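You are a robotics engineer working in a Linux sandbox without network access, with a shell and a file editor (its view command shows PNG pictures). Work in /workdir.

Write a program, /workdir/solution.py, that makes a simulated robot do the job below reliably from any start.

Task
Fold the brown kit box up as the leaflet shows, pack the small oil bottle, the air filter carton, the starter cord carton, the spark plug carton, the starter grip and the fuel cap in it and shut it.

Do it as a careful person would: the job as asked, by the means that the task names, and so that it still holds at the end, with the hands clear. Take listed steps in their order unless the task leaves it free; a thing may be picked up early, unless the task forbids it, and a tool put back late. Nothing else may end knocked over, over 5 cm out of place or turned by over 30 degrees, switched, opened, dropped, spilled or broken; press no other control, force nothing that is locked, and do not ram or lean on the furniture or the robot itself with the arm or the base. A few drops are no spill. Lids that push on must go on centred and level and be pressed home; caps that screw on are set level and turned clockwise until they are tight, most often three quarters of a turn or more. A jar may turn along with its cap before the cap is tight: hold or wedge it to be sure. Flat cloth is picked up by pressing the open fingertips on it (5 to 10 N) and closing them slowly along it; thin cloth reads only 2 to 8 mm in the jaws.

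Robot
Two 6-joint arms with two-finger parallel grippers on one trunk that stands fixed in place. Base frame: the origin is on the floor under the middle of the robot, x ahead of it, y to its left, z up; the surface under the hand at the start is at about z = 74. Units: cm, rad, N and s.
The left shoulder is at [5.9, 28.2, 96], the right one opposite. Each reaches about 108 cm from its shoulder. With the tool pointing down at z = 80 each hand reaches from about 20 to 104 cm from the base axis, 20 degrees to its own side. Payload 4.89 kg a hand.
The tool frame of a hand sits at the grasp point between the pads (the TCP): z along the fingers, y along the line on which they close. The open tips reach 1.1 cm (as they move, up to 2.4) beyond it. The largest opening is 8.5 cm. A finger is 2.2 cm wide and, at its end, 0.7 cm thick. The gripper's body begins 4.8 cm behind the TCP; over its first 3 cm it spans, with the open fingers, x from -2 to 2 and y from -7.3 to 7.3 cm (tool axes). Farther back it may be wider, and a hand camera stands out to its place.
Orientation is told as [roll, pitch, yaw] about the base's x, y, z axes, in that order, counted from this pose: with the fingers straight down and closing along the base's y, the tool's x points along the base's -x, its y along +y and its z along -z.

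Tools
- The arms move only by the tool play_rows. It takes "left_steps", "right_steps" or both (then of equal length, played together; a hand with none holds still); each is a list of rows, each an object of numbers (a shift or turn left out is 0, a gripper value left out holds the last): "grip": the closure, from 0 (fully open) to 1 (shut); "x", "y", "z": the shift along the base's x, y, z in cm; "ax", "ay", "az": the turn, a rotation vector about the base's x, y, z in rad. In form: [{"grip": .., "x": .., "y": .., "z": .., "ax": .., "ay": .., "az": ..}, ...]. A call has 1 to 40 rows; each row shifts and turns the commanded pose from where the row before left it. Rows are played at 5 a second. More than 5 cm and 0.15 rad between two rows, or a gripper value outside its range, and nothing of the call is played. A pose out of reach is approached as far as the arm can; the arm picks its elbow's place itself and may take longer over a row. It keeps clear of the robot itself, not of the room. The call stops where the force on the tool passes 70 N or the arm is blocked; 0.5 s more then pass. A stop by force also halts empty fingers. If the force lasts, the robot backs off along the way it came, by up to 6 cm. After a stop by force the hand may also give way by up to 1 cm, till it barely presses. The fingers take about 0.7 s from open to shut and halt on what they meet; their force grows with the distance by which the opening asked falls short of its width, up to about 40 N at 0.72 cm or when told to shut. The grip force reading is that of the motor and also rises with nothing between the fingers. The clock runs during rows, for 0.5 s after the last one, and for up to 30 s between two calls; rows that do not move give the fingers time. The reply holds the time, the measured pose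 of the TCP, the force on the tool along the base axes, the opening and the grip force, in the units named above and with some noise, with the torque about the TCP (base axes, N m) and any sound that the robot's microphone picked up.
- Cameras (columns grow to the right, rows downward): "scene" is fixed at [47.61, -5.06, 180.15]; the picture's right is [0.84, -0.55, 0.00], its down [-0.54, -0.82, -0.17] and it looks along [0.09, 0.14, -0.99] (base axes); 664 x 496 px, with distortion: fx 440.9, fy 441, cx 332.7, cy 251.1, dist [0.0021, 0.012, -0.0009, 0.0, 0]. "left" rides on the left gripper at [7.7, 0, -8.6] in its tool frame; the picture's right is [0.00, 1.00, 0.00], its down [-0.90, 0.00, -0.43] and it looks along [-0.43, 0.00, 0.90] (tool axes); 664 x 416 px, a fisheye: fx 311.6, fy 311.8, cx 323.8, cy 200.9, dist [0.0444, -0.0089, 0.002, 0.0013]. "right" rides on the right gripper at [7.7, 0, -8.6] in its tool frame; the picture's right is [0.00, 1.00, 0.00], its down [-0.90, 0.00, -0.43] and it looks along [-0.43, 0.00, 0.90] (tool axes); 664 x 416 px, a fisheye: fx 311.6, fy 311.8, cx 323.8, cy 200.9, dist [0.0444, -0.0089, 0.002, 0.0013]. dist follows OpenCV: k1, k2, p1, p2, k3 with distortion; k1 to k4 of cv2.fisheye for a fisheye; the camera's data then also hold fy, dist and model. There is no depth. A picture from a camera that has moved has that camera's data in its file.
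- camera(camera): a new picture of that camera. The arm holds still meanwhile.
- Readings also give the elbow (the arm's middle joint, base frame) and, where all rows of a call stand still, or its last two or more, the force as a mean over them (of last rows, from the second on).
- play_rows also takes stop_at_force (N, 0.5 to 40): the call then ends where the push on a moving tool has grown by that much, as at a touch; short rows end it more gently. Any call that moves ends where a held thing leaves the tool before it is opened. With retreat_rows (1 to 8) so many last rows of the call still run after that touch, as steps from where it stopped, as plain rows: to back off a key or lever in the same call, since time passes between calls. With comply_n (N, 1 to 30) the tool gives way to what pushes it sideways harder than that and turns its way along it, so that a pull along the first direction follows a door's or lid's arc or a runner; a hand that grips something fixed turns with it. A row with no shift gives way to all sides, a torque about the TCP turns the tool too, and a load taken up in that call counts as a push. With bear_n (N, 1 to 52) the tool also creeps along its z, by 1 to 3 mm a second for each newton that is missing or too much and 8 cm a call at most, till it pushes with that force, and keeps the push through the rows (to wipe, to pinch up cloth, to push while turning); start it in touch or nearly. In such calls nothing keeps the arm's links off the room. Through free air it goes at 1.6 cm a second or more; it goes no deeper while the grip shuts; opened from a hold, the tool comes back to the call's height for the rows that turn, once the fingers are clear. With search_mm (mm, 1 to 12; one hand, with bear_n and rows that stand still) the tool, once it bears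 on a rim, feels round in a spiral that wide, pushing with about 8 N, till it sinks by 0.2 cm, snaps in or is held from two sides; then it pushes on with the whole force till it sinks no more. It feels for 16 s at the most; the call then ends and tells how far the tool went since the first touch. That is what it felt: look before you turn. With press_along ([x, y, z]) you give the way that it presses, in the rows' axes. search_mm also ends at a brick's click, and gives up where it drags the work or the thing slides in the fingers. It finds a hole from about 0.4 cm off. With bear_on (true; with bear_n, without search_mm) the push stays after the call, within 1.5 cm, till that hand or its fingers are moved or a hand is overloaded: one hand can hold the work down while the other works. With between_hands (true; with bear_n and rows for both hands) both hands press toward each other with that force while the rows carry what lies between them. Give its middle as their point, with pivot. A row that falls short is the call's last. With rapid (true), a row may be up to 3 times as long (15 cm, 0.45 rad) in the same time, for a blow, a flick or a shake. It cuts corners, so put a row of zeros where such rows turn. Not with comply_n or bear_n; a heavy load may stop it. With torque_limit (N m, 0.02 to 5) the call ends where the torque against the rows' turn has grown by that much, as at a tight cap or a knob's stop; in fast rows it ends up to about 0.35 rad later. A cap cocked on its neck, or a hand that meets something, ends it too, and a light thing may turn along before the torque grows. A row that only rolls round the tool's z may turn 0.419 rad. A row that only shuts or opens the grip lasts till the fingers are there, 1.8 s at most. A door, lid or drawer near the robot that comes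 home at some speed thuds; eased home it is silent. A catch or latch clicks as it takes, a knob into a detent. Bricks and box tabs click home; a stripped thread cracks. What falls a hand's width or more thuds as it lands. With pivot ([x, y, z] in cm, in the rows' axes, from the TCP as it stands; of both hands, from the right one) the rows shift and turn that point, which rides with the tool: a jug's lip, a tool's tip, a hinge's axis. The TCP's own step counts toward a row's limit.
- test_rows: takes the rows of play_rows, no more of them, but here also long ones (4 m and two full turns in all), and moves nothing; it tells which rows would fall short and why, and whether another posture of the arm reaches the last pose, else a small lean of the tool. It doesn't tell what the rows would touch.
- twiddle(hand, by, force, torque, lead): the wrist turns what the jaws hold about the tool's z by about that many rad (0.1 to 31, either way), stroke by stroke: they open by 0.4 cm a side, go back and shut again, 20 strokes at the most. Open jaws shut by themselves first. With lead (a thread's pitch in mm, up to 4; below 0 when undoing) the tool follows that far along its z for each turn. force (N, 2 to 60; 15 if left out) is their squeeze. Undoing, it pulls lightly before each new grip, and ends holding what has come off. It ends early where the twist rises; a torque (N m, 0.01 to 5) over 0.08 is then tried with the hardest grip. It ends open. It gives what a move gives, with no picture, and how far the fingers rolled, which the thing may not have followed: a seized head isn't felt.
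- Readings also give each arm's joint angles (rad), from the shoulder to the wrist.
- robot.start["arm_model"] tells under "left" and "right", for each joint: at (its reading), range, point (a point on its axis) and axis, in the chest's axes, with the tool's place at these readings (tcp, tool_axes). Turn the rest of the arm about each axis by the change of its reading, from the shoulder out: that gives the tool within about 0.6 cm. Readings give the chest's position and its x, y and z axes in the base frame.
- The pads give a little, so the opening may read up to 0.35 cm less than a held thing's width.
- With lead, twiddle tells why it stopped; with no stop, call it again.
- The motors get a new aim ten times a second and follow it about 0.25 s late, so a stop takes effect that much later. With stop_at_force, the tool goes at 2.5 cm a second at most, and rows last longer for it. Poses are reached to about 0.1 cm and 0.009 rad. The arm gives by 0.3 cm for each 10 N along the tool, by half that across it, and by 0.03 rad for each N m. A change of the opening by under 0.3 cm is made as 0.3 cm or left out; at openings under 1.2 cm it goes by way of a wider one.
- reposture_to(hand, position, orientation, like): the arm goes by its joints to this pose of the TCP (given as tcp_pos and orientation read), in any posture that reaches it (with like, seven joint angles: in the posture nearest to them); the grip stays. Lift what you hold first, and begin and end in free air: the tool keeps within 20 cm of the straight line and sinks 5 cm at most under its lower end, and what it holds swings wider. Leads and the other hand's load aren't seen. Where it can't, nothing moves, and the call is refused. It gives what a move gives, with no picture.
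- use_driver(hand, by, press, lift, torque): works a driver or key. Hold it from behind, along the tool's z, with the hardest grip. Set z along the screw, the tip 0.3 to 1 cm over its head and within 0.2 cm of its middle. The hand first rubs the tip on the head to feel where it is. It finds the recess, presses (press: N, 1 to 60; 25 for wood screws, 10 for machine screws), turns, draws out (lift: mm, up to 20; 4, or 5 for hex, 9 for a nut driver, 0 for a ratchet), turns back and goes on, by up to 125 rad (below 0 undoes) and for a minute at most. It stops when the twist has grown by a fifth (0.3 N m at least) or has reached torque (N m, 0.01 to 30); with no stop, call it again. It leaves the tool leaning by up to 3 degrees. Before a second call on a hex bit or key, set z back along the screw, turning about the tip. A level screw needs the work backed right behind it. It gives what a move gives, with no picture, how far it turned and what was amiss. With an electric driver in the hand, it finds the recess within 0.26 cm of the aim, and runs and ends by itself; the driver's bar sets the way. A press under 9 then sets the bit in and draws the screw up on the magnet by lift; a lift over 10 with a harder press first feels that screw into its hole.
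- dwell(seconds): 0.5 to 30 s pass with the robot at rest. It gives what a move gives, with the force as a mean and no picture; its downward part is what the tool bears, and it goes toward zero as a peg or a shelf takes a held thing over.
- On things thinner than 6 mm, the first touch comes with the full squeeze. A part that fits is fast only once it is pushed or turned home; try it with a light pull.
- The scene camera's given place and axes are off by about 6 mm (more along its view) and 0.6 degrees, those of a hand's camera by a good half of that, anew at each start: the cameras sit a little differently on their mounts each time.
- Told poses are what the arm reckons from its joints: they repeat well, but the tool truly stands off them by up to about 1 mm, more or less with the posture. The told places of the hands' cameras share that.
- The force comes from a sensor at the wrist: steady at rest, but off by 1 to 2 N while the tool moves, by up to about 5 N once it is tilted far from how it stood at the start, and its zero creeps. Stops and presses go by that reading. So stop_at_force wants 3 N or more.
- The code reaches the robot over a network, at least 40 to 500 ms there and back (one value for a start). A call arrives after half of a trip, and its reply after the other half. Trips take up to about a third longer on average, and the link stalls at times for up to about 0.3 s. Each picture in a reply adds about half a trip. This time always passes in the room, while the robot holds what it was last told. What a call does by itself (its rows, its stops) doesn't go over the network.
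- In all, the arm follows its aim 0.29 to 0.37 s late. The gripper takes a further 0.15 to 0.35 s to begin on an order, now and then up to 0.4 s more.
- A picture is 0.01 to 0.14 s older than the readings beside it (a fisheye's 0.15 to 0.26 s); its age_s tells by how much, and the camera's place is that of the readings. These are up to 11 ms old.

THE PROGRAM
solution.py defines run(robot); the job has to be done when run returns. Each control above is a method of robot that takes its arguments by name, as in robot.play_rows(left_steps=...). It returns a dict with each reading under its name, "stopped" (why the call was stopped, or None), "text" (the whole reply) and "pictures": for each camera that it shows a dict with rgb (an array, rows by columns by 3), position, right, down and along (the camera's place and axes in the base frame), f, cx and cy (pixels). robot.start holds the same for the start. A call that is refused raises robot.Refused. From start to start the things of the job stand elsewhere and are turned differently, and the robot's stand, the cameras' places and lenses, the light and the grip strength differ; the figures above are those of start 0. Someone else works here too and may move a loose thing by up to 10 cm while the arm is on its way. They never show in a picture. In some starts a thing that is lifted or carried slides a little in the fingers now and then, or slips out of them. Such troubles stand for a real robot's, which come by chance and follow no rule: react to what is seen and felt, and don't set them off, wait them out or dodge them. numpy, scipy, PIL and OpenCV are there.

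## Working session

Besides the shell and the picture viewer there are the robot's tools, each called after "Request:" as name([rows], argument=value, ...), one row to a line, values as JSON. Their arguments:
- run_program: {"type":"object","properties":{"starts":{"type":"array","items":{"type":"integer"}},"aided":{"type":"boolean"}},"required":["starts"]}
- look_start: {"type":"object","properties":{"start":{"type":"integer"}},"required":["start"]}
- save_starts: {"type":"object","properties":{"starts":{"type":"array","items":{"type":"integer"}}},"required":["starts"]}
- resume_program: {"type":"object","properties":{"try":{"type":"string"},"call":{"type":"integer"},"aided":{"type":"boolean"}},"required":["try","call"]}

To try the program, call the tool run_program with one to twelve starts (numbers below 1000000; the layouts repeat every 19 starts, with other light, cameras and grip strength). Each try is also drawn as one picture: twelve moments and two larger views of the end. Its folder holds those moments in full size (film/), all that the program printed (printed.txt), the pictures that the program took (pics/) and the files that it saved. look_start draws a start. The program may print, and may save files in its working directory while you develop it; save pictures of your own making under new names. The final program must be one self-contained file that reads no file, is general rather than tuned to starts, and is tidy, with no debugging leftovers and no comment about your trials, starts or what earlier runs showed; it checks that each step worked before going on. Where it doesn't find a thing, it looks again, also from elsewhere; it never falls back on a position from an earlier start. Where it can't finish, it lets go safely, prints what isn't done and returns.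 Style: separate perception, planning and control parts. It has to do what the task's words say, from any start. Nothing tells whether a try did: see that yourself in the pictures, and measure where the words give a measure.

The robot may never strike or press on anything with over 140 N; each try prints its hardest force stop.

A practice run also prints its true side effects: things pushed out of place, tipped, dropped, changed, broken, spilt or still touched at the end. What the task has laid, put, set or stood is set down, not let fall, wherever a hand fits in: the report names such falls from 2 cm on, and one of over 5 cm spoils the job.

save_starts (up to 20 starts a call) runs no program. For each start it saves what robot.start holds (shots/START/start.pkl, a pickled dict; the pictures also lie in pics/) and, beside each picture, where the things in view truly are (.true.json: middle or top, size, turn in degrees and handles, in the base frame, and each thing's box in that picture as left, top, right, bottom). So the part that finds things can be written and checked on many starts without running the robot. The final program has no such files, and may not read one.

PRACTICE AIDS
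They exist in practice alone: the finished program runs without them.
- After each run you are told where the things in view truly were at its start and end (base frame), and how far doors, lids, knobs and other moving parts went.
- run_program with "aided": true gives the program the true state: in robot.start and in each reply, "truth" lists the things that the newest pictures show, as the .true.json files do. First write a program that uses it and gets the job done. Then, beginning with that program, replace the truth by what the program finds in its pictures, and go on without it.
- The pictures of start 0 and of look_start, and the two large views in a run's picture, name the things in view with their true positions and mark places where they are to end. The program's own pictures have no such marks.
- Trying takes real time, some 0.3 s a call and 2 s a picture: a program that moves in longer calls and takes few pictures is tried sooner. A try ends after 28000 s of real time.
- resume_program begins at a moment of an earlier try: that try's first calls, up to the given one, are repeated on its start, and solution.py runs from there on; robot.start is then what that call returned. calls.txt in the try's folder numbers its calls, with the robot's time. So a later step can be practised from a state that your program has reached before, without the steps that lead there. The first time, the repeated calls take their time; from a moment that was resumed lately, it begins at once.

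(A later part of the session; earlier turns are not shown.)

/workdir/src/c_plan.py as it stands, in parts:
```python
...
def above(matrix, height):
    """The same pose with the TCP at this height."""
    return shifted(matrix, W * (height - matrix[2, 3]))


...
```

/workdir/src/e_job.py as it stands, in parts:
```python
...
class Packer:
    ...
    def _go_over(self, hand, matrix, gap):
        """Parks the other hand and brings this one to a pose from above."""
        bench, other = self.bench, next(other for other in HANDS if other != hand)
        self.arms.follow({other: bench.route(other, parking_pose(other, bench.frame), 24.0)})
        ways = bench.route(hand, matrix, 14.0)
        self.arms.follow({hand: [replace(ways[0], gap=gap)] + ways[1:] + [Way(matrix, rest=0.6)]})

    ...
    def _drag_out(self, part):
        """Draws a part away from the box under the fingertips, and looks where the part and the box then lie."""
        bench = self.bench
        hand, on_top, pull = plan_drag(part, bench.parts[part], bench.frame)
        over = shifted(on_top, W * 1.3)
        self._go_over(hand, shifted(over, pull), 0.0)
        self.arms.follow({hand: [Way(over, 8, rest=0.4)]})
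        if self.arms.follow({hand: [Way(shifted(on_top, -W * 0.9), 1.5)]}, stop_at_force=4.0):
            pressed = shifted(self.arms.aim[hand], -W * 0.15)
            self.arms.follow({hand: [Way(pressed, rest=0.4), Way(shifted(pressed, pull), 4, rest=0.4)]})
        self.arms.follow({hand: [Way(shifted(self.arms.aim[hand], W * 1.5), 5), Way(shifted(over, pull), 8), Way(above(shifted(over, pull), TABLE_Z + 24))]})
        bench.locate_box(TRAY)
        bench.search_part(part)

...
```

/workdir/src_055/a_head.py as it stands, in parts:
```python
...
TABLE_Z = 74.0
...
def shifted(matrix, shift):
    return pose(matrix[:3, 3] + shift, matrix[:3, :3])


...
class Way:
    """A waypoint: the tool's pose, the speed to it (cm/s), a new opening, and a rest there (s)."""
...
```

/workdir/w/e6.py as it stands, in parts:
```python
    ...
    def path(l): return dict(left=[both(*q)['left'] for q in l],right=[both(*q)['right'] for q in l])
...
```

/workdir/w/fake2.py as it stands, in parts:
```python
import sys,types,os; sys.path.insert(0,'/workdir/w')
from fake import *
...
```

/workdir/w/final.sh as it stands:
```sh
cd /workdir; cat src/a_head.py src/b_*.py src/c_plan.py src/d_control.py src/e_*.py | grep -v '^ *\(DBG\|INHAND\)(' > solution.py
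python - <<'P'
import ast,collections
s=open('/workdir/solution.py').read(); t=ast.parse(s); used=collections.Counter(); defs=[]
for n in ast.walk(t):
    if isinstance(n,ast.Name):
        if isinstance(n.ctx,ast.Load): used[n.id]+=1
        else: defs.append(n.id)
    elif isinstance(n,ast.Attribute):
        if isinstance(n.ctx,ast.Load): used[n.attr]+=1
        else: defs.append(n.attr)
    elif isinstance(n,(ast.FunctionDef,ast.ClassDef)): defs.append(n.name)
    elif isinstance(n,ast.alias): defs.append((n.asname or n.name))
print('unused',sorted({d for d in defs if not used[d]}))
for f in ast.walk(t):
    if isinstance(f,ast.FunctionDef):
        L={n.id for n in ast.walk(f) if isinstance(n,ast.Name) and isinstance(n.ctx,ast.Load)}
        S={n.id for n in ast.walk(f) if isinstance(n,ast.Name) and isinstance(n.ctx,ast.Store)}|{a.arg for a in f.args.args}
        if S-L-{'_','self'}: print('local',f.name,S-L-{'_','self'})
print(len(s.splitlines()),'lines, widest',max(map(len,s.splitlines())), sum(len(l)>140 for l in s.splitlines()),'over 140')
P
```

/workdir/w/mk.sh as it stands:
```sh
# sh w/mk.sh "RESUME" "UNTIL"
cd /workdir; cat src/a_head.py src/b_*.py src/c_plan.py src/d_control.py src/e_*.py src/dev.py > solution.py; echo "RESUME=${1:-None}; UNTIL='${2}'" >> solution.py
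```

```bash
cd /workdir; cat src/a_head.py src/d_control.py src/dev.py
```

```text
"""Fold the brown kit box, pack the six parts in it and shut it.

Lengths are in cm, forces in N, angles in degrees unless a name says otherwise.
The box frame has u across the box (toward the robot), v from the front wall
toward the lid and w up from the table.
"""
import re
from contextlib import suppress
from dataclasses import dataclass, replace
from typing import Optional

import cv2
import numpy as np
from scipy import ndimage
from scipy.optimize import least_squares
from scipy.spatial.transform import Rotation

# ----------------------------------------------------------------------------
# Geometry
# ----------------------------------------------------------------------------

HANDS = ('left', 'right')
U, V, W = np.eye(3)
TABLE_Z = 74.0
TOOL_DOWN = np.diag([-1.0, 1.0, -1.0])
MAX_GAP = 8.5
FINGER_WIDTH, FINGER_THICK = 2.2, 0.7

CARD = 0.3
HALF_WIDTH, HALF_DEPTH, WALL = 10.65, 8.15, 5.1
EAR_V = 7.85
WALL_TOP, INNER_WALL = 0.7, 4.95
LID_V, LID_HALF, LID = HALF_DEPTH + WALL, 10.2, 15.3
FLAP_V, FLAP, WING = LID_V + LID, 4.2, 4.2


class Trouble(Exception):
    """A step did not work out."""


class Slip(Trouble):
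    """What was carried has left the fingers."""


def sind(angle):
    return np.sin(np.radians(angle))


def cosd(angle):
    return np.cos(np.radians(angle))


def heading(angle):
    return np.array([cosd(angle), sind(angle), 0.0])


def bearing(vector):
    return np.degrees(np.arctan2(vector[1], vector[0]))


def turn(axis, angle):
    return Rotation.from_rotvec(np.asarray(axis, float) * np.radians(angle)).as_matrix()


def wrap(angle, period=360.0):
    return (angle + period / 2) % period - period / 2


def pose(position, rotation):
    matrix = np.eye(4)
    matrix[:3, :3], matrix[:3, 3] = rotation, position
    return matrix


def shifted(matrix, shift):
    return pose(matrix[:3, 3] + shift, matrix[:3, :3])


def difference(first, second):
    """The shift and the rotation vector (rad) from one pose to another."""
    return np.r_[second[:3, 3] - first[:3, 3], Rotation.from_matrix(second[:3, :3] @ first[:3, :3].T).as_rotvec()]


def between(first, second, part):
    step = difference(first, second) * part
    return pose(first[:3, 3] + step[:3], Rotation.from_rotvec(step[3:]).as_matrix() @ first[:3, :3])


def tip_reach(gap):
    """How far the fingertips stand beyond the TCP at this opening."""
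    return np.sqrt(5.75 ** 2 - (gap / 2 - 0.55) ** 2) - 3.3


@dataclass(frozen=True)
class BoxFrame:
    """Where the box lies. `heading` is the direction from its front wall to its lid."""
    x: float
    y: float
    heading: float

    @property
    def side(self):
        """+1 with the lid on the robot's right, -1 (a mirrored frame) with it on its left."""
        return 1.0 if sind(self.heading) < 0 else -1.0

    @property
    def axes(self):
        v = heading(self.heading)
        return np.column_stack([self.side * np.cross(v, W), v, W])

    @property
    def front_hand(self):
        return 'left' if self.side > 0 else 'right'

    @property
    def lid_hand(self):
        return 'right' if self.side > 0 else 'left'

    def points(self, local):
        return np.asarray(local, float) @ self.axes.T + [self.x, self.y, TABLE_Z]

    def local(self, points):
        return (np.asarray(points, float) - [self.x, self.y, TABLE_Z]) @ self.axes

    def tool_pose(self, local):
        return pose(self.points(local[:3, 3]), self.axes @ local[:3, :3] * [1, self.side, 1])

    def local_pose(self, matrix):
        return pose(self.local(matrix[:3, 3]), self.axes.T @ matrix[:3, :3] * [1, self.side, 1])


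@dataclass(frozen=True)
class Way:
    """A waypoint: the tool's pose, the speed to it (cm/s), a new opening, and a rest there (s)."""
    pose: np.ndarray
    speed: float = 22.0
    gap: Optional[float] = None
    rest: float = 0.0


# ----------------------------------------------------------------------------
# Control: the arms
# ----------------------------------------------------------------------------

class Arms:
    """Turns waypoints into rows and keeps track of the readings and the commanded poses."""
    ROW_TIME, ROW_TURN, CALL_ROWS, GIVE = 0.2, 0.14, 40, 0.015

    def __init__(self, robot):
        self.robot = robot
        self.readings = dict(robot.start)
        self.aim = {hand: self.measured(hand) for hand in HANDS}
        self.adrift = set(HANDS)
        self.clicks = 0

    def measured(self, hand):
        rotation = Rotation.from_euler('xyz', self.readings[hand + '_orientation']).as_matrix()
        return pose(self.readings[hand + '_tcp_pos'], rotation @ TOOL_DOWN)

    def force(self, hand):
        return np.array(self.readings[hand + '_contact_force'])

    def gap(self, hand):
        return self.readings[hand + '_finger_gap']

    def picture(self, hand):
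        """A picture from a hand's camera, once the hand has come to rest in free air."""
        for _ in range(4):
            before = self.measured(hand)
            reply = self.robot.camera(camera=hand)
            self.readings.update(reply)
            if np.linalg.norm(difference(before, self.measured(hand))[:3]) < 0.04:
                break
        self.aim[hand] = self.measured(hand)
        return reply['pictures'][hand]

    def follow(self, paths, carrying=False, **options):
        """Plays the hands' waypoints together. Tells whether an asked-for force stop came."""
        lines = {hand: self._samples(hand, ways) for hand, ways in paths.items()}
        while any(lines.values()):
            length = max(map(len, lines.values()))
            lines = {hand: line + [(line[-1][0], None)] * (length - len(line)) for hand, line in lines.items()}
            stop = self._play({hand: line[:self.CALL_ROWS] for hand, line in lines.items()}, options)
            if stop is None:
                self.aim.update({hand: line[:self.CALL_ROWS][-1][0] for hand, line in lines.items()})
                lines = {hand: line[self.CALL_ROWS:] for hand, line in lines.items()}
                continue
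            intended, self.aim, self.adrift = self.aim, {hand: self.measured(hand) for hand in HANDS}, set(HANDS)
            if 'stop_at_force' in options and 'as was asked' in stop:
                return True
            if 'left the tool' not in stop:
                raise Trouble(stop)
            if carrying:
                raise Slip(stop)
            row = int(re.search(r'row (\d+)', stop).group(1))
            lines = {hand: self._rejoined(hand, lines.get(hand, [(intended[hand], None)] * row), row) for hand in HANDS}
        for hand in paths:
            if 'bear_n' in options:
                self.adrift.add(hand)
                self.aim[hand] = shifted(self.measured(hand), -self.GIVE * self.force(hand))
            elif hand in self.adrift and np.linalg.norm(self.force(hand)) < 2.0:
                self.adrift.remove(hand)
                self.aim[hand] = self.measured(hand)
        return False

    def _play(self, lines, options):
        """One call of the robot. Returns why it ended early, or None."""
        reply = self.robot.play_rows(**{hand + '_steps': self._rows(hand, line) for hand, line in lines.items()}, **options)
        self.readings.update(reply)
        notes = reply['text'].splitlines()
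        self.clicks += sum(note.count('click') for note in notes if note.startswith('heard'))
        return reply['stopped'] or next((note for note in notes if 'out of reach' in note), None)

    def _samples(self, hand, ways):
        """One pose and opening (or None) for each row."""
        samples, last = [], self.aim[hand]
        for way in ways:
            line = []
            for target in wrist_turn(last, way.pose):
                step = difference(last, target)
                count = int(np.ceil(max(np.linalg.norm(step[:3]) / (way.speed * self.ROW_TIME),
                                        np.linalg.norm(step[3:]) / self.ROW_TURN, 1e-3)))
                line += [between(last, target, (k + 1) / count) for k in range(count)]
                last = target
            line += [last] * int(round(way.rest / self.ROW_TIME))
            samples += [(line[0], way.gap)] + [(matrix, None) for matrix in line[1:]]
        return samples

    def _rows(self, hand, samples):
        rows, last = [], self.aim[hand]
        for target, gap in samples:
            rows.append(dict(zip(('x', 'y', 'z', 'ax', 'ay', 'az'), difference(last, target).tolist())))
            if gap is not None:
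                rows[-1]['grip'] = float(np.clip(1 - gap / MAX_GAP, 0, 1))
            last = target
        return rows

    def _rejoined(self, hand, line, done):
        """What is left of a path after a harmless stop, from where the hand stands."""
        gaps = [gap for _, gap in line[:done] if gap is not None]
        return self._samples(hand, [Way(line[done - 1][0], gap=gaps[-1] if gaps else None)]) + line[done:]


# ---------------------------------------------------------------- development only
np.set_printoptions(precision=2, suppress=True, linewidth=200)
LOG = open('log.txt', 'w')
def log(*a):
    LOG.write(' '.join(map(str, a)) + '\n'); LOG.flush()
import os
log(os.getcwd())
class Spy:
    """Wraps the robot, logs every call and keeps the truth."""
    def __init__(s, robot):
        s.r = robot; s.start = robot.start; s.Refused = robot.Refused; s.n = 0; s.truth = {}; s.frame = None; s.last = {}; s.tag = ''; s.always = (); s.note(robot.start)
    def note(s, r):
        s.fresh = {t['name'].replace('brown kit box ', ''): t for t in r.get('truth', [])}; s.truth.update(s.fresh)
    def true_frame(s):
        b = s.truth['brown kit box']; return BoxFrame(b['centre'][0], b['centre'][1], b['yaw'] + 90)
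    def angles(s):
        now = {(''.join(w[0] for w in n.split()) if ' ' in n else n): round(t['now']) for n, t in s.fresh.items() if 'now' in t}
        b = s.fresh.get('brown kit box')
        if b: now['box'] = (b['centre'][0], b['centre'][1], b['centre'][2], b['yaw'], b['tilt'])
        o = ' '.join(f'{k}={v}' for k, v in now.items() if s.last.get(k, 0) != v or k in s.always); s.last.update(now); return o
    def __getattr__(s, name):
        def call(**kw):
            r = getattr(s.r, name)(**kw); s.n += 1; s.lastr = r
            if name == 'test_rows': return r
            s.note(r); o = f'#{s.n} {s.tag}'; s.tag = ''
            if name == 'camera': o += ' shot ' + kw['camera']
            else:
                o += f" {r['t']:.0f}s"
                for h in HANDS:
                    if h + '_steps' in kw or name == 'dwell':
                        p, F = np.array(r[h + '_tcp_pos']), np.array(r[h + '_contact_force'])
                        if s.frame: p, F = s.frame.local(p), F @ s.frame.axes
                        o += f" {h[0].upper()}({p[0]:.1f},{p[1]:.1f},{p[2]:.1f}) F({F[0]:.0f},{F[1]:.0f},{F[2]:.0f}) g{r[h + '_finger_gap']:.1f}/{r.get(h + '_gripper_force', 0):.0f}"
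                extra = [l for l in r['text'].split('\n') if l.strip() and not l.startswith(('t:', 'left_', 'right_', 'chest', 'stopped', 'stops so far')) and 'joints allow' not in l]
                if r['stopped'] or extra: o += ' !! ' + (r['stopped'] or '')[:100] + ' / '.join(extra)[:200]
            log(o, s.angles()); return r
        return call

import pickle, traceback
SPY = None; BENCH = None; META = []
def DBG(*a): log('>>', *a)
def tname(p): return 'small oil bottle' if p is BOTTLE else p.name
def INHAND(packer, grasp):
    v = packer.bench.view(grasp.hand); t = SPY.truth[tname(grasp.part)]; T = packer.arms.measured(grasp.hand)
    DBG('inhand', grasp.part.name, (np.array(t['centre']) - T[:3, 3]) @ T[:3, :3], 'planned', round(grasp.offset, 1), 'tilt', t['tilt'])
def ferr():
    t = SPY.true_frame(); f = BENCH.frame
    return f'err({t.local([f.x, f.y, 74])[0]:.1f},{t.local([f.x, f.y, 74])[1]:.1f},{wrap(f.heading - t.heading):.1f})'
def _patch():
    B = Bench; view0, sharp0, init0 = B.view, B.sharpen, B.__init__
    def init(s, robot):
        global BENCH
        init0(s, robot); BENCH = s
        if RESUME:
            d = pickle.load(open(f'/workdir/runs/{RESUME[0]}/state_{RESUME[1]}.pkl', 'rb'))
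            s.frame = BoxFrame(*d['frame']); s.table_edge = d['edge']; s.parts = {p: Found(*d['parts'][p.name]) for p in PARTS if p.name in d['parts']}
            for h in HANDS: s.cameras[h].mount, s.cameras[h].tint, s.cameras[h].card_warmth = (*d['cams'][h], d['cams'][h][1][0] - d['cams'][h][1][2] + .25)[:3]
            s.lid_raised = RESUME[1] in ('pack', 'shut_lid'); s.arms.aim = d['aim']; s.arms.adrift = d['adrift']; SPY.n = d['n']; SPY.frame = s.frame; SPY.truth = {**d['truth'], **SPY.truth}
    def view(s, hand):
        v = view0(s, hand)
        META.append(dict(n=SPY.n, hand=hand, step=SPY.step, by=[f.name for f in traceback.extract_stack()[-6:-1]], truth=dict(SPY.truth), tool=s.arms.measured(hand), gap=s.arms.gap(hand),
                         frame=s.frame and (s.frame.x, s.frame.y, s.frame.heading), mount=s.cameras[hand].mount, tint=s.cameras[hand].tint, card=s.cameras[hand].card_warmth, edge=s.table_edge,
                         pic={k: w for k, w in SPY.lastr['pictures'][hand].items() if k != 'rgb'}, png=cv2.imencode('.png', np.asarray(SPY.lastr['pictures'][hand]['rgb']))[1]))
        pickle.dump(META[-1], open('meta.pkl', 'ab')); return v
    def sharpen(s, views, *o):
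        r = sharp0(s, views, *o); SPY.frame = s.frame
        DBG('sharpen', r, ferr(), [round(float(support(views, s.frame, k)), 2) for k in o]); return r
    B.__init__, B.view, B.sharpen = init, view, sharpen
    fp0 = find_part
    def fp(views, part, *a):
        f = fp0(views, part, *a); t = SPY.truth.get(tname(part))
        if len(views) <= 2 or f is None:
            DBG('find', part.name, 'NONE' if f is None else '%.1f,%.1f,%d/%.2f' % (f.x - t['centre'][0], f.y - t['centre'][1], 0 if part.round else wrap(f.heading - t['yaw'], 180), f.match),
                t and (BENCH.frame.local(t['centre']), round(wrap(t['yaw'] - BENCH.frame.heading - 90, 180)), t['tilt']))
        return f
    globals()['find_part'] = fp
    def wrapstep(cls, name):
        f = getattr(cls, name)
        def g(s, *a):
            b = BENCH; SPY.step = name
            if RESUME and name == RESUME[1]: SPY.on = True
            if not SPY.on: return
            if b.frame:
                SPY.frame = b.frame
                pickle.dump(dict(frame=(b.frame.x, b.frame.y, b.frame.heading), edge=b.table_edge, parts={p.name: (k.x, k.y, k.heading, k.match) for p, k in b.parts.items()},
                                 cams={h: (c.mount, c.tint, c.card_warmth) for h, c in b.cameras.items()}, aim=b.arms.aim, adrift=b.arms.adrift, n=SPY.n, truth=SPY.truth), open(f'state_{name}.pkl', 'wb'))
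            log('==', name, 'call', SPY.n, 't', round(b.arms.readings['t']), *([ferr()] if b.frame else []), ' '.join(f'{k}={v}' for k, v in SPY.last.items() if v and k != 'box'))
            try: r = f(s, *a)
            except Exception as e:
                log('== FAIL', name, repr(e)[:300], ' '.join(f'{k}={v}' for k, v in SPY.last.items() if v)); raise
            if name == UNTIL:
                log('== STOP', ' '.join(f'{k}={v}' for k, v in SPY.last.items() if v)); raise Trouble('dev stop')
            return r
        setattr(cls, name, g)
    for cls, names in ((Bench, 'survey'), (Packer, 'clear_working_area gather pack'), (Folder, 'square_blank fold_sides fold_ears fold_front crease_lid raise_lid shut_lid')):
        for name in names.split(): wrapstep(cls, name)
_run = run
def run(robot):
    global SPY
    SPY = Spy(robot); SPY.on = not RESUME; SPY.step = ''; _patch()
    try: _run(SPY)
    except Exception: log('== CRASH', traceback.format_exc()); raise
    log('== END t', round(BENCH.arms.readings['t']), ' '.join(f'{k}={v}' for k, v in SPY.last.items() if v))
    if BENCH.frame and SPY.truth:
        f = SPY.true_frame(); log('== parts', *[f"{p.name.split()[-2][:4]}{f.local(SPY.truth[tname(p)]['centre']).round(1).tolist()}" for p in PARTS])
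```

```bash
cd /workdir; python - <<'P'
import sys
sys.path.insert(0,'/workdir/w'); from ed import *
sub('e_job.py',"""        over = shifted(on_top, W * 1.3)
        self._go_over(hand, shifted(over, pull), 0.0)
""","""        over = shifted(on_top, W * 1.3)
        outside = shifted(over, pull)
        self._go_over(hand, outside, 0.0)
""")
sub('e_job.py',"""Way(shifted(over, pull), 8), Way(above(shifted(over, pull), TABLE_Z + 24))]})""","""Way(outside, 8), Way(above(outside, TABLE_Z + 24))]})""")
P
sh w/final.sh; python w/fake2.py 0 9 16 2>&1 | tail -30; cat src/b_see2.py
```

```text
unused ['_', '__init__', 'run']
1770 lines, widest 140 0 over 140
0 calls 239 t 596 ['old_front1657/oll_front1679/_play1173:c3.4', 'old_front1657/oll_front1685/_play1173:c4.4', 'The box is folded, packed and shut.']
9 calls 237 t 594 ['old_front1657/oll_front1679/_play1173:c3.4', 'old_front1657/oll_front1685/_play1173:c4.4', 'The box is folded, packed and shut.']
16 calls 239 t 593 ['old_front1657/oll_front1679/_play1173:c3.4', 'old_front1657/oll_front1685/_play1173:c4.4', 'The box is folded, packed and shut.']

# ----------------------------------------------------------------------------
# Perception: the parts
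# ----------------------------------------------------------------------------

def block(left, right, near, far):
    return np.array([(left, near), (right, near), (right, far), (left, far)], float)


def disc(radius):
    angles = np.arange(0, 360, 20)
    return radius * np.c_[cosd(angles), sind(angles)]


@dataclass(frozen=True, eq=False)
class Part:
    """A part as it lies on the table.

    `patches` are the convex pieces that show its colour, each with its lowest
    and highest level; of several `colours`, any may match. The jaws take it
    across its width, `grasp` from its middle. A match counts from `fair` on.
    """
    name: str
    length: float
    width: float
    height: float
    colours: tuple
    patches: tuple
    grasp: float = 0.0
    fair: float = 0.7

    @property
    def round(self):
        return self.length == self.width


def carton(name, length, width, height, colour):
    return Part(name, length, width, height, (colour,), ((block(-length / 2, length / 2, -width / 2, width / 2), 0.0, height),))


BOTTLE = Part('oil bottle', 8.0, 3.6, 2.1, ('white',), ((block(-3.35, 1.45, -1.35, 1.35), 2.1, 2.1),), -0.7, 0.78)
FILTER = carton('air filter carton', 5.8, 4.2, 2.0, 'blue')
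CORD = carton('starter cord carton', 6.6, 3.0, 2.0, 'green')
PLUG = carton('spark plug carton', 8.0, 2.2, 2.2, 'yellow')
GRIP = Part('starter grip', 6.2, 3.0, 1.8, ('dark', 'black'), (
    (np.array([(-3.1, 1.48), (3.1, 1.48), (3.1, 0.35), (0.95, 0.0), (-0.95, 0.0), (-3.1, 0.35)]), 0.1, 1.7),
    (np.array([(-0.95, 0.0), (0.95, 0.0), (0.68, -1.48), (-0.68, -1.48)]), 0.1, 1.7)), 0.0, 0.75)
CAP = Part('fuel cap', 4.1, 4.1, 2.1, ('red',), ((disc(2.03), 0.0, 1.6),))
PARTS = (BOTTLE, FILTER, CORD, PLUG, GRIP, CAP)


@dataclass(frozen=True)
class Found:
    """Where a part was seen, and how well its shape matched (0 to 1)."""
    x: float
    y: float
    heading: float
    match: float

    @property
    def xy(self):
        return np.array([self.x, self.y])

    def moved(self, shift):
        return Found(self.x + shift[0], self.y + shift[1], self.heading, 0.0)


DARKNESS = {'dark': 0.55, 'black': 0.75}    # how far below the surroundings' log brightness; a shadow may be dark, too


def colour_mask(levels, seen, colour):
    """Which pixels have a colour; `levels` are log colours in which the table is grey."""
    red, green, blue = np.moveaxis(levels, -1, 0)
    masks = {'blue': (blue - red > 0.36) & (blue - green > 0.12),
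             'green': (green - red > 0.14) & (2 * green - red - blue > 0.16),
             'yellow': (green - blue > 0.4) & (red - green < 0.42 * (green - blue)) & (red > green - 0.1),
             'red': (red - green > 0.55) & (red - blue > 0.45)}
    if colour in masks:
        return masks[colour] & seen
    brightest = levels.max(-1)
    grey = (abs(blue - red - 0.2) < 0.32) & (green - red < 0.25)
    return (brightest < np.percentile(brightest[seen], 72) - DARKNESS[colour]) & grey & seen


def brush(radius):
    return cv2.getStructuringElement(cv2.MORPH_ELLIPSE, (2 * int(round(radius)) + 1,) * 2)


def filled(mask, largest):
    """The mask's blobs up to a size, each grown to its convex hull."""
    result = np.zeros_like(mask)
    for contour in cv2.findContours(mask, cv2.RETR_EXTERNAL, cv2.CHAIN_APPROX_SIMPLE)[0]:
        hull = cv2.convexHull(contour)
        if cv2.contourArea(hull) < largest:
            cv2.fillConvexPoly(result, hull, 1)
    return result


class ShapeMatcher:
    """Matches a part's silhouette to the blobs of its colour in one view."""

    def __init__(self, view, part, colour, low, high, step, floor):
        self.part, self.colour, self.low, self.step, self.floor = part, colour, low, step, floor
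        self.eye = view.place - TABLE_Z * W
        rgb, self.seen = view.sample(view.rgb, level_grid(low, high, step, floor + part.height))
        self.levels = np.log(cv2.GaussianBlur(rgb, (0, 0), 0.1 / step) + 6) - view.camera.tint
        self.mask = self._blobs() if self.seen.any() else self.seen.astype(np.uint8)

    def _blobs(self):
        mask = colour_mask(self.levels, self.seen, self.colour).astype(np.uint8)
        mask = cv2.morphologyEx(mask, cv2.MORPH_OPEN, brush(0.1 / self.step))
        if self.colour in DARKNESS:
            return cv2.morphologyEx(mask, cv2.MORPH_CLOSE, brush(0.35 / self.step))
        return filled(cv2.morphologyEx(mask, cv2.MORPH_CLOSE, brush(0.6 / self.step)), 90 / self.step ** 2)

    def matches(self):
        areas = [cv2.contourArea(np.float32(corners)) for corners, _, _ in self.part.patches]
        own_middle = np.average([corners.mean(0) for corners, _, _ in self.part.patches], axis=0, weights=areas)
        _, _, stats, middles = cv2.connectedComponentsWithStats(self.mask)
        sizes = stats[:, cv2.CC_STAT_AREA] * self.step ** 2 / sum(areas)
        return [self._settle(self.low + middle * self.step, own_middle)
                for middle, size in zip(middles[1:], sizes[1:]) if 0.45 < size < 2.6]

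    def _settle(self, middle, own_middle):
        """The best match near a blob's middle, with the part lying either way round."""
        def start(angle):
            return np.r_[middle - turn(W, angle)[:2, :2] @ own_middle, angle]

        angle = max(range(0, 1 if self.part.round else 360, 12), key=lambda angle: self._score(start(angle)))
        return max((self._climb(start(angle + half)) for half in (0, 180)), key=lambda found: found.match)

    def _climb(self, place):
        best = self._score(place)
        moves = np.vstack([np.diag([1, 1, 14.0]), -np.diag([1, 1, 14.0])])
        for size in (0.5, 0.25, 0.12, 0.06):
            while True:
                score, index = max((self._score(place + size * move), index) for index, move in enumerate(moves))
                if score <= best + 1e-4:
                    break
                best, place = score, place + size * moves[index]
        return Found(*place, best)

    def _cells(self, place, points, level):
        """Where points of the part, at a height, show in the grid that lies level with its top."""
        placed = points @ turn(W, place[2])[:2, :2].T + place[:2] - self.eye[:2]
        drop = self.eye[2] - self.floor
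        return (self.eye[:2] + placed * (drop - self.part.height) / (drop - level) - self.low) / self.step

    def _score(self, place):
        """Shared over joint area of the part's silhouette and the mask round it."""
        reach = int(6.0 / self.step)
        corner = np.round((place[:2] - self.low) / self.step).astype(int) - reach
        if corner.min() < 0 or (corner + 2 * reach > self.mask.shape[::-1]).any():
            return 0.0
        shape = np.zeros((8 * reach, 8 * reach), np.uint8)
        for corners, bottom, top in self.part.patches:
            cells = (np.vstack([self._cells(place, corners, level) for level in (bottom, top)]) - corner) * 4 + 1.5
            cv2.fillConvexPoly(shape, cv2.convexHull(np.round(cells * 8).astype(np.int32)), 255, shift=3)
        shape = cv2.resize(shape, (2 * reach, 2 * reach), interpolation=cv2.INTER_AREA) / 255.0
        size = 2 * int(0.9 / self.step) + 1
        window = np.s_[corner[1]:corner[1] + 2 * reach, corner[0]:corner[0] + 2 * reach]
        mask = self.mask[window] * cv2.dilate((shape > 0).astype(np.uint8), np.ones((size, size), np.uint8))
        return float(np.minimum(shape, mask).sum() / np.maximum(shape, mask).sum())


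def spots(left, right, near, far):
    x, y = np.meshgrid(np.linspace(left, right, 1 + round((right - left) / 0.3)), np.linspace(near, far, 1 + round((far - near) / 0.3)))
    return np.c_[x.ravel(), y.ravel()]


class BottleMatcher(ShapeMatcher):
    """Matches the bottle's pattern: a label that is dark in blue light within a white rim, and a cap that is dark in red light."""
    RED, BLUE = 0, 2
    PATTERN = (  # spots, their height, their shade and the colour in which it shows
        (np.vstack([spots(-3.1, 1.2, y, y) for y in (-1.1, 0.0, 1.1)] + [spots(x, x, -1.1, 1.1) for x in (-3.1, 1.2)]), 2.1, -1.0, BLUE),
        (np.vstack([spots(-3.3, 1.4, y, y) for y in (-1.58, 1.58)]), 2.1, 1.0, BLUE),
        (np.vstack([spots(x, x, -1.3, 1.3) for x in (-3.62, 1.72)]), 2.1, 1.0, BLUE),
        (spots(3.05, 3.65, -0.5, 0.5), 1.3, -1.0, RED),
        (np.vstack([spots(3.0, 4.2, y, y) for y in (-1.5, 1.5)] + [spots(4.7, 4.7, -1.2, 1.2)]), 1.3, 0.3, RED))

    def _blobs(self):
        blue = np.where(self.seen, self.levels[..., 2], np.median(self.levels[self.seen, 2])).astype(np.float32)
        around = cv2.morphologyEx(blue, cv2.MORPH_CLOSE, np.ones((int(4.2 / self.step) | 1,) * 2, np.uint8))
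        label = around - cv2.GaussianBlur(blue, (0, 0), 0.3 / self.step) > 0.5
        return cv2.morphologyEx(label.astype(np.uint8), cv2.MORPH_OPEN, brush(0.65 / self.step))

    def _score(self, place):
        """The correlation of the picture with the pattern, each of whose regions counts alike; less where no cap stands out."""
        regions = [(*self._cells(place, points, level).T[::-1], np.full(len(points), colour)) for points, level, _, colour in self.PATTERN]
        levels = [ndimage.map_coordinates(self.levels, region, order=1) for region in regions]
        weights = np.concatenate([ndimage.map_coordinates(self.seen, region[:2], order=0) / len(region[0]) for region in regions])
        if weights.sum() < 0.94 * len(regions):
            return 0.0
        shades = np.concatenate([np.full(len(points), shade) for points, _, shade, _ in self.PATTERN])
        spread = np.cov(np.exp(np.concatenate(levels)), shades, aweights=weights)
        capped = np.interp(np.median(levels[-1]) - np.median(levels[-2]), [0.1, 0.35], [0.65, 1.0])
        return float(capped * spread[0, 1] / np.sqrt(spread[0, 0] * spread[1, 1] + 1e-9))


def find_part(views, part, low, high, step, floor=0.0, lenient=False):
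    """The best supported match of a part between two corners, or None. In the box, among its neighbours, less will do."""
    matcher, fair = BottleMatcher if part is BOTTLE else ShapeMatcher, part.fair - (0.12 if floor or lenient else 0.0)
    low, high = np.subtract(low, 6.5), np.add(high, 6.5)
    matches = [found for view in views for colour in part.colours for found in matcher(view, part, colour, low, high, step, floor).matches()
               if found.match > fair]

    def backing(found):
        return sum((other.match - fair) ** 2 for other in matches if np.linalg.norm(other.xy - found.xy) < 2.0) + 0.01 * found.match

    return max(matches, key=backing, default=None)
```

```bash
cd /workdir; sh w/mk.sh; ls runs | tail -30; cat w/lg.sh w/sum.sh; cat runs/055_start108/printed.txt
```

```text
052_start50
052_start52
052_start54
052_start56
052_start60
053_start54
053_start56
053_start60
053_start61
053_start62
053_start63
053_start65
053_start66
053_start67
053_start68
053_start69
053_start70
054_start70
055_start100
055_start101
055_start102
055_start103
055_start104
055_start105
055_start106
055_start107
055_start108
055_start109
055_start110
055_start111
# sh w/lg.sh DIR FROM TO WIDTH
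sed -n "/== $2/,/== ${3:-END}/p" /workdir/runs/$1/log.txt | grep -v ' shot ' | sed 's/; the commanded pose is now the measured//; s/stopped in //; s/np.float64//g; s/-0,/0,/g; s/-0)/0)/g' | cut -c1-${4:-170}
# sh w/sum.sh RUN PATTERN WIDTH
date +%T; for d in /workdir/runs/$1_*; do echo "## $(basename $d)"; grep -E "${2:-^(==|>>)}" $d/log.txt | cut -c1-${3:-200}; done
Stopped because the fuel cap could not be made out. Not done: packing, shutting the lid.
```

Request:
run_program(starts=[108], aided=true)

```text
start 108: the program ran to its end; ended at 691 s after 296 calls; force stops 0; side effects: none; picture: runs/056_start108/film.png
truly, at the start (base frame, cm): brown kit box middle [55.4, 10.7, 74.1], turned 169.0 degrees; small oil bottle middle [66.2, -25.4, 75.0], turned -119.0 degrees; brown kit box inside top [55.3, 10.6, 74.3], turned 169.0 degrees; air filter carton middle [61.3, 36.6, 75.0], turned 173.0 degrees; starter cord carton middle [78.8, 43.3, 75.0], turned 60.0 degrees; spark plug carton middle [51.5, 37.2, 75.1], turned 164.0 degrees; starter grip middle [82.2, -32.2, 74.9], turned -67.0 degrees; fuel cap middle [57.7, -36.4, 75.0], turned 24.0 degrees; brown kit box inner wall middle [58.7, 26.9, 74.1], turned to -0.0 degrees (shut 90.0, open 0.0); brown kit box lid flap middle [49.3, -19.3, 74.1], turned to 0.0 degrees (shut 90.0, open 0.0); brown kit box wall top middle [58.1, 24.1, 74.1], turned to -0.0 degrees (shut 90.0, open 0.0); brown kit box lid middle [51.2, -9.8, 74.1], turned to 0.0 degrees (shut 90.0, open 0.0); brown kit box front wall middle [57.5, 21.3, 74.1], turned to -0.0 degrees (shut 90.0, open 0.0); brown kit box left front ear middle [70.5, 18.7, 74.1], turned to -0.0 degrees (shut 90.0, open 0.0);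 brown kit box left lid wing middle [63.1, -12.5, 74.1], turned to 0.0 degrees (shut 90.0, open 0.0); brown kit box right lid wing middle [39.2, -7.7, 74.1], turned to 0.0 degrees (shut 90.0, open 0.0)
truly, at the end (base frame, cm): brown kit box middle [52.8, 7.7, 74.1], turned -179.0 degrees; brown kit box wall top middle [52.6, 15.5, 79.3], turned to 90.2 degrees (shut 90.0, open 0.0); brown kit box lid middle [52.8, 7.0, 79.3], turned to 92.0 degrees (shut 90.0, open 0.0); brown kit box lid flap middle [52.6, 14.7, 77.2], turned to 87.6 degrees (shut 90.0, open 0.0); brown kit box front wall middle [52.5, 15.9, 76.7], turned to 89.4 degrees (shut 90.0, open 0.0); brown kit box inner wall middle [52.6, 15.1, 76.7], turned to 89.0 degrees (shut 90.0, open 0.0); brown kit box back wall middle [53.0, -0.6, 76.7], turned to 87.5 degrees (shut 90.0, open 0.0); brown kit box right lid wing middle [42.7, 7.0, 77.3], turned to 94.3 degrees (shut 90.0, open 0.0); brown kit box left lid wing middle [62.8, 7.6, 77.4], turned to 95.9 degrees (shut 90.0, open 0.0); brown kit box right side middle [42.1, 7.4, 76.7], turned to 89.2 degrees (shut 90.0, open 0.0); brown kit box left side middle [63.4, 7.9, 76.7], turned to 89.2 degrees (shut 90.0, open 0.0); box leaflet middle [88.9, 2.2, 87.3], turned -97.0 degrees
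truly, parts that move: brown kit box inner wall turns from 90 (shut) to 0 (open) degrees: -0 at the start, -0 to 109.2 on the way, 89 at the end; brown kit box lid flap turns from 90 (shut) to 0 (open) degrees: 0 at the start, 0 to 124.4 on the way, 87.6 at the end; brown kit box wall top turns from 90 (shut) to 0 (open) degrees: -0 at the start, -0 to 97.7 on the way, 90.2 at the end; brown kit box lid turns from 90 (shut) to 0 (open) degrees: 0 at the start, -0.3 to 92 on the way, 92 at the end; brown kit box front wall turns from 90 (shut) to 0 (open) degrees: -0 at the start, -0.1 to 90.5 on the way, 89.4 at the end; brown kit box left front ear turns from 90 (shut) to 0 (open) degrees: -0 at the start, -51.1 to 158.3 on the way, 89.6 at the end; brown kit box left lid wing turns from 90 (shut) to 0 (open) degrees: 0 at the start, 0 to 167.1 on the way, 95.9 at the end; brown kit box right lid wing turns from 90 (shut) to 0 (open) degrees: 0 at the start, 0 to 164.2 on the way, 94.3 at the end
The box is folded, packed and shut.
```

```bash
cd /workdir; sh w/lg.sh 056_start108 pack shut_lid 170 | grep -E '!!|>>|==' | head -70
```

```text
== pack call 126 t 346 err(0.2,0.1,-0.8) iw=89 lf=18 wt=90 fw=89 lfe=90 llw=96 rlw=95 ls=89 lbe=88 rfe=90 rs=89 bw=34 rbe=88
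>> sharpen True err(0.0,0.2,-0.4) [1.0]
>> find oil bottle 0.1,-0.3,0/0.96 (array([-14.92,  35.88,   1.  ]), 59, 0)
>> inhand oil bottle [ 0.5  -0.03  1.79] planned 0.7 tilt 0
>> sharpen True err(0.0,0.1,-0.4) [0.99]
>> find oil bottle -0.1,0.1,0/0.89 (array([-4.85,  3.  ,  1.3 ]), -1, 0)
>> find air filter carton -0.0,0.1,0/0.95 (array([ -9.42, -28.79,   1.  ]), -9, 0)
>> inhand air filter carton [-0.14 -0.07  1.79] planned -0.0 tilt 0
#154  409s L(6.0,2.6,3.1) F(0,0,0) g4.2/24 !! row 19 (left hand): the force on the tool changed by as much as was asked; the commanded  
>> sharpen True err(0.0,0.1,-0.4) [1.0]
>> find air filter carton -0.2,-0.1,0/0.87 (array([5.88, 2.6 , 1.3 ]), -1, 0)
>> find starter cord carton 0.1,-0.1,0/0.94 (array([-27.1 , -34.98,   1.  ]), 58, 0)
>> find starter cord carton 0.0,-0.2,0/0.93 (array([-30.14, -43.29,   1.  ]), 56, 0)
>> find starter cord carton -0.2,-0.0,0/0.94 (array([-30.14, -43.29,   1.  ]), 56, 0)
>> inhand starter cord carton [-0.09  0.03  1.93] planned 0.0 tilt 0
>> sharpen True err(-0.0,0.1,-0.3) [1.0]
>> find starter cord carton 0.2,-0.3,0/0.96 (array([-5.88, -2.77,  1.3 ]), -90, 0)
>> find spark plug carton -0.0,0.2,0/0.92 (array([  0.35, -29.66,   1.1 ]), -18, 0)
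>> inhand spark plug carton [-0.06  0.03  1.84] planned -0.0 tilt 0
>> sharpen True err(0.0,0.1,-0.4) [1.0]
>> find spark plug carton 0.1,-0.2,2/0.84 (array([ 1.64, -2.08,  1.4 ]), -90, 0)
>> find starter grip 0.3,-0.1,1/0.86 (array([-28.35,  40.59,   0.9 ]), -69, 0)
#206  520s R(-17.5,38.0,12.5) F(0,0,0) g2.3/0 !! row 10 (right hand): the held thing left the toolheard: thud 
>> sharpen True err(0.0,0.1,-0.3) [1.0]
>> find starter grip NONE (array([-20.92,  40.52,   0.9 ]), -67, 0)
>> find starter grip 0.4,-0.2,2/0.86 (array([-20.92,  40.52,   0.9 ]), -67, 0)
>> find starter grip 0.4,-0.2,2/0.85 (array([-20.92,  40.52,   0.9 ]), -67, 0)
#230  558s R(-21.1,40.7,12.4) F(0,0,0) g2.3/0 !! row 5 (right hand): the held thing left the tool  
>> sharpen True err(0.0,0.1,-0.4) [1.0]
>> find starter grip NONE (array([-29.41,  36.09,   0.9 ]), -64, 180)
>> find starter grip 0.4,-0.2,0/0.85 (array([-29.41,  36.09,   0.9 ]), -64, 180)
>> find starter grip 0.4,-0.2,0/0.84 (array([-29.41,  36.09,   0.9 ]), -64, 180)
>> inhand starter grip [-0.41  0.06  1.95] planned 0.0 tilt 180
>> sharpen True err(0.0,0.2,-0.4) [1.0]
>> find starter grip 0.0,-0.0,0/0.76 (array([ 5.99, -3.52,  1.2 ]), 89, 180)
>> find fuel cap -0.0,-0.3,0/0.93 (array([-3.77, 44.07,  1.  ]), 22, 0)
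>> inhand fuel cap [-0.24  0.03  1.78] planned 0.0 tilt 0
#272  643s R(-2.0,-2.3,3.1) F(-1,0,0) g4.0/21 !! row 23 (right hand): the force on the tool changed by as much as was asked; the commanded 
>> sharpen True err(0.0,0.1,-0.3) [1.0]
>> find fuel cap 0.1,-0.1,0/0.94 (array([-2.16, -2.28,  1.3 ]), -8, 0)
>> find oil bottle -0.1,0.1,0/0.87 (array([-4.9,  3.3,  1.3]), 2, 0)
>> find air filter carton -0.2,-0.2,0/0.87 (array([5.88, 2.58, 1.3 ]), -1, 0)
>> find starter cord carton 0.2,-0.3,0/0.94 (array([-5.88, -2.77,  1.3 ]), -90, 0)
>> find spark plug carton -0.0,-0.2,1/0.83 (array([ 1.64, -2.09,  1.4 ]), -90, 0)
>> find starter grip 0.0,-0.0,0/0.76 (array([ 6.  , -3.52,  1.2 ]), 89, 180)
>> find fuel cap 0.1,-0.1,0/0.94 (array([-2.16, -2.28,  1.3 ]), -8, 0)
== shut_lid call 277 t 651 err(0.0,0.1,-0.3) iw=89 lf=49 wt=90 fw=89 lfe=90 llw=96 rlw=95 ls=89 lbe=88 rfe=90 rs=89 bw=34 rbe=88
```

```bash
cd /workdir; sh w/lg.sh 056_start108 pack shut_lid 170 | sed -n '/^#19[89]/,/^#25[0-9]/p'; grep -l 'left the tool' runs/05[0-5]*/log.txt | head -40
```

```text
runs/051_start19/log.txt
runs/051_start20/log.txt
runs/051_start23/log.txt
runs/051_start24/log.txt
runs/051_start25/log.txt
runs/051_start30/log.txt
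runs/051_start31/log.txt
runs/051_start32/log.txt
runs/051_start33/log.txt
runs/051_start34/log.txt
runs/051_start36/log.txt
runs/051_start39/log.txt
runs/052_start24/log.txt
runs/052_start40/log.txt
runs/052_start41/log.txt
runs/052_start43/log.txt
runs/052_start45/log.txt
runs/052_start46/log.txt
runs/052_start48/log.txt
runs/052_start50/log.txt
runs/052_start52/log.txt
runs/052_start56/log.txt
runs/052_start60/log.txt
runs/053_start54/log.txt
runs/053_start56/log.txt
runs/053_start60/log.txt
runs/053_start61/log.txt
runs/053_start62/log.txt
runs/053_start63/log.txt
runs/053_start65/log.txt
runs/053_start66/log.txt
runs/053_start67/log.txt
runs/053_start68/log.txt
runs/053_start69/log.txt
runs/053_start70/log.txt
runs/054_start70/log.txt
```

View /workdir/runs/056_start108/film.png

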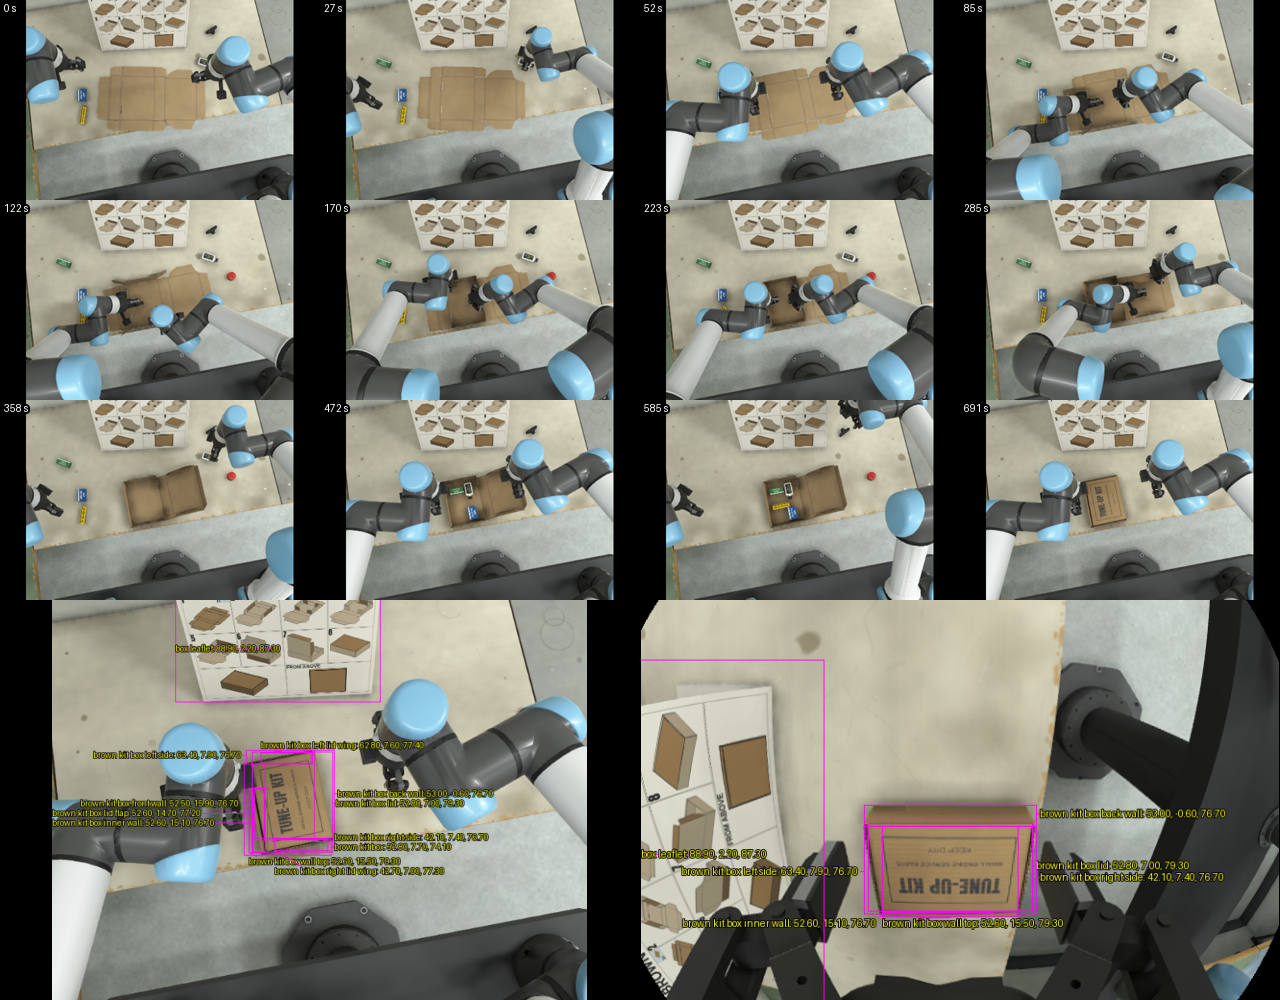

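```bash
cd /workdir; awk '/^#200 /,/^#256 /' runs/056_start108/log.txt | cut -c1-200; echo; grep -h 'left the tool' runs/05[1-6]*/log.txt | grep -v 'row [0-9]* (.*hand): the held thing left the tool *[a-z]*=' | grep -c .; for d in runs/05[1-6]*; do [ -f $d/log.txt ] && sed -n '/== pack/,/== shut/p' $d/log.txt | grep 'left the tool' | sed "s|^|$d |" | cut -c1-170; done
```

```text
#200  507s L(-3.0,-34.4,24.0) F(0,0,0) g8.5/0 
#201  511s R(-28.6,40.7,12.9) F(0,0,0) g8.5/0 
#202  shot right 
>> find starter grip 0.3,-0.1,1/0.86 (array([-28.35,  40.59,   0.9 ]), -69, 0)
#203  513s R(-28.6,40.7,5.2) F(-0,0,0) g4.7/0 
#204  515s R(-28.7,40.7,2.9) F(-0,-1,0) g4.7/0 
#205  518s R(-28.7,40.7,2.9) F(-0,-1,0) g3.0/25 
#206  520s R(-17.5,38.0,12.5) F(-0,0,-0) g2.3/0 !! stopped in row 10 (right hand): the held thing left the tool; the commanded pose is now the measuredheard: thud 
#207  521s R(-17.5,37.9,22.0) F(0,-0,-0) g2.3/0 
#208  524s L(-0.1,-9.0,28.0) F(-0,-0,-1) g8.5/0 R(0.0,19.5,27.9) F(-0,0,-1) g8.5/0 
#209  shot left 
#210  shot right 
>> sharpen True err(0.0,0.1,-0.3) [1.0]
>> find starter grip NONE (array([-20.92,  40.52,   0.9 ]), -67, 0)
#211  525s L(-0.1,-9.0,28.0) F(-0,-0,-1) g8.5/0 R(0.1,19.5,27.9) F(-0,1,-1) g8.5/0 
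#212  532s L(-17.7,-14.0,35.9) F(-0,-0,-1) g8.5/0 R(-16.5,30.0,36.1) F(0,-1,-1) g8.5/0 
#213  shot left 
#214  shot right 
#215  536s L(-7.8,-16.2,38.0) F(-1,-0,-1) g8.5/0 R(-6.3,31.8,38.0) F(-1,0,-0) g8.5/0 
#216  shot left 
#217  shot right 
#218  540s L(-18.0,-23.9,36.0) F(0,-0,-0) g8.5/0 R(-16.1,40.2,35.9) F(-0,-0,-0) g8.5/0 
#219  shot left 
#220  shot right 
#221  544s L(-3.0,-34.3,24.0) F(-1,-0,-1) g8.5/0 
#222  546s R(-21.0,40.6,12.9) F(-1,0,-1) g8.5/0 
#223  shot right 
>> find starter grip 0.4,-0.2,2/0.86 (array([-20.92,  40.52,   0.9 ]), -67, 0)
#224  548s L(-3.0,-34.3,24.0) F(-0,-1,-0) g8.5/0 
#225  550s R(-21.4,40.8,12.9) F(-0,0,-0) g8.5/0 
#226  shot right 
>> find starter grip 0.4,-0.2,2/0.85 (array([-20.92,  40.52,   0.9 ]), -67, 0)
#227  552s R(-21.3,40.7,5.2) F(-0,0,-0) g4.7/0 
#228  554s R(-21.3,40.7,2.9) F(-1,0,-0) g4.7/0 
#229  556s R(-21.3,40.7,2.9) F(-1,0,-0) g3.0/25 
#230  558s R(-21.1,40.7,12.4) F(0,0,-0) g2.3/0 !! stopped in row 5 (right hand): the held thing left the tool; the commanded pose is now the measured  
#231  559s R(-21.1,40.6,22.0) F(-0,0,-1) g2.3/0 
#232  562s L(-0.0,-9.0,28.0) F(0,-0,-0) g8.5/0 R(0.0,19.5,28.0) F(-0,0,-1) g8.5/0 
#233  shot left 
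#234  shot right 
>> sharpen True err(0.0,0.1,-0.4) [1.0]
>> find starter grip NONE (array([-29.41,  36.09,   0.9 ]), -64, 180)
#235  563s L(-0.0,-9.0,28.0) F(-0,-0,-0) g8.5/0 R(0.0,19.5,28.0) F(-0,0,-1) g8.5/0 
#236  570s L(-17.7,-14.0,35.9) F(1,-0,-0) g8.5/0 R(-16.5,30.0,35.9) F(-0,-0,-0) g8.5/0 
#237  shot left 
#238  shot right 
#239  574s L(-7.8,-16.2,38.1) F(-0,0,-0) g8.5/0 R(-6.4,31.8,38.0) F(-0,-1,-0) g8.5/0 
#240  shot left 
#241  shot right 
#242  578s L(-18.0,-24.0,36.1) F(0,-0,-0) g8.5/0 R(-16.2,40.0,36.0) F(-0,0,-0) g8.5/0 
#243  shot left 
#244  shot right 
#245  582s L(-2.9,-34.3,24.0) F(-0,0,-1) g8.5/0 
#246  585s R(-29.4,36.2,12.9) F(-0,-0,-1) g8.5/0 
#247  shot right 
>> find starter grip 0.4,-0.2,0/0.85 (array([-29.41,  36.09,   0.9 ]), -64, 180)
#248  587s L(-2.9,-34.3,23.9) F(0,-0,-0) g8.5/0 
#249  589s R(-29.8,36.3,12.9) F(-0,-0,-0) g8.5/0 
#250  shot right 
>> find starter grip 0.4,-0.2,0/0.84 (array([-29.41,  36.09,   0.9 ]), -64, 180)
#251  591s R(-29.8,36.3,5.2) F(-1,-0,-1) g4.6/0 
#252  593s R(-29.8,36.3,2.8) F(0,0,-0) g4.6/0 
#253  595s R(-29.8,36.3,2.8) F(0,0,-0) g3.0/25 
#254  602s R(6.0,-3.0,12.5) F(0,-0,-0) g3.0/24 
#255  shot right 
>> inhand starter grip [-0.41  0.06  1.95] planned 0.0 tilt 180
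#256  604s R(6.1,-3.1,12.9) F(-0,0,-0) g3.0/24 

124
runs/052_start24 #168  428s L(-11.2,-16.4,11.0) F(0,-1,0) g2.3/0 !! stopped in row 16 (left hand): the held thing left the tool; the commanded pose is now the measured  
runs/052_start45 #211  524s L(-11.7,-48.8,11.0) F(-0,0,-0) g1.2/0 !! stopped in row 5 (left hand): the held thing left the tool; the commanded pose is now the measured o 
runs/052_start48 #152  407s R(-3.5,30.3,21.4) F(0,1,-1) g2.9/0 !! stopped in row 13 (right hand): the held thing left the tool; the commanded pose is now the measuredhear
runs/052_start48 #221  544s L(-16.1,-32.4,11.0) F(-0,-0,-0) g1.1/0 !! stopped in row 7 (left hand): the held thing left the tool; the commanded pose is now the measured o
runs/052_start48 #229  557s L(-17.5,-32.7,10.9) F(-1,-0,0) g1.5/0 !! stopped in row 4 (left hand): the held thing left the tool; the commanded pose is now the measured o 
runs/052_start52 #188  496s L(6.6,-32.7,11.0) F(-0,-1,0) g1.4/0 !! stopped in row 5 (left hand): the held thing left the tool; the commanded pose is now the measured o 
runs/053_start54 #189  481s L(1.0,28.7,21.4) F(0,1,0) g3.5/0 !! stopped in row 20 (left hand): the held thing left the tool; the commanded pose is now the measured heard:
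runs/053_start54 #273  664s R(-14.9,-20.7,11.0) F(1,-0,-1) g3.4/0 !! stopped in row 11 (right hand): the held thing left the tool; the commanded pose is now the measured 
runs/056_start108 #206  520s R(-17.5,38.0,12.5) F(-0,0,-0) g2.3/0 !! stopped in row 10 (right hand): the held thing left the tool; the commanded pose is now the measuredh
runs/056_start108 #230  558s R(-21.1,40.7,12.4) F(0,0,-0) g2.3/0 !! stopped in row 5 (right hand): the held thing left the tool; the commanded pose is now the measured  
```

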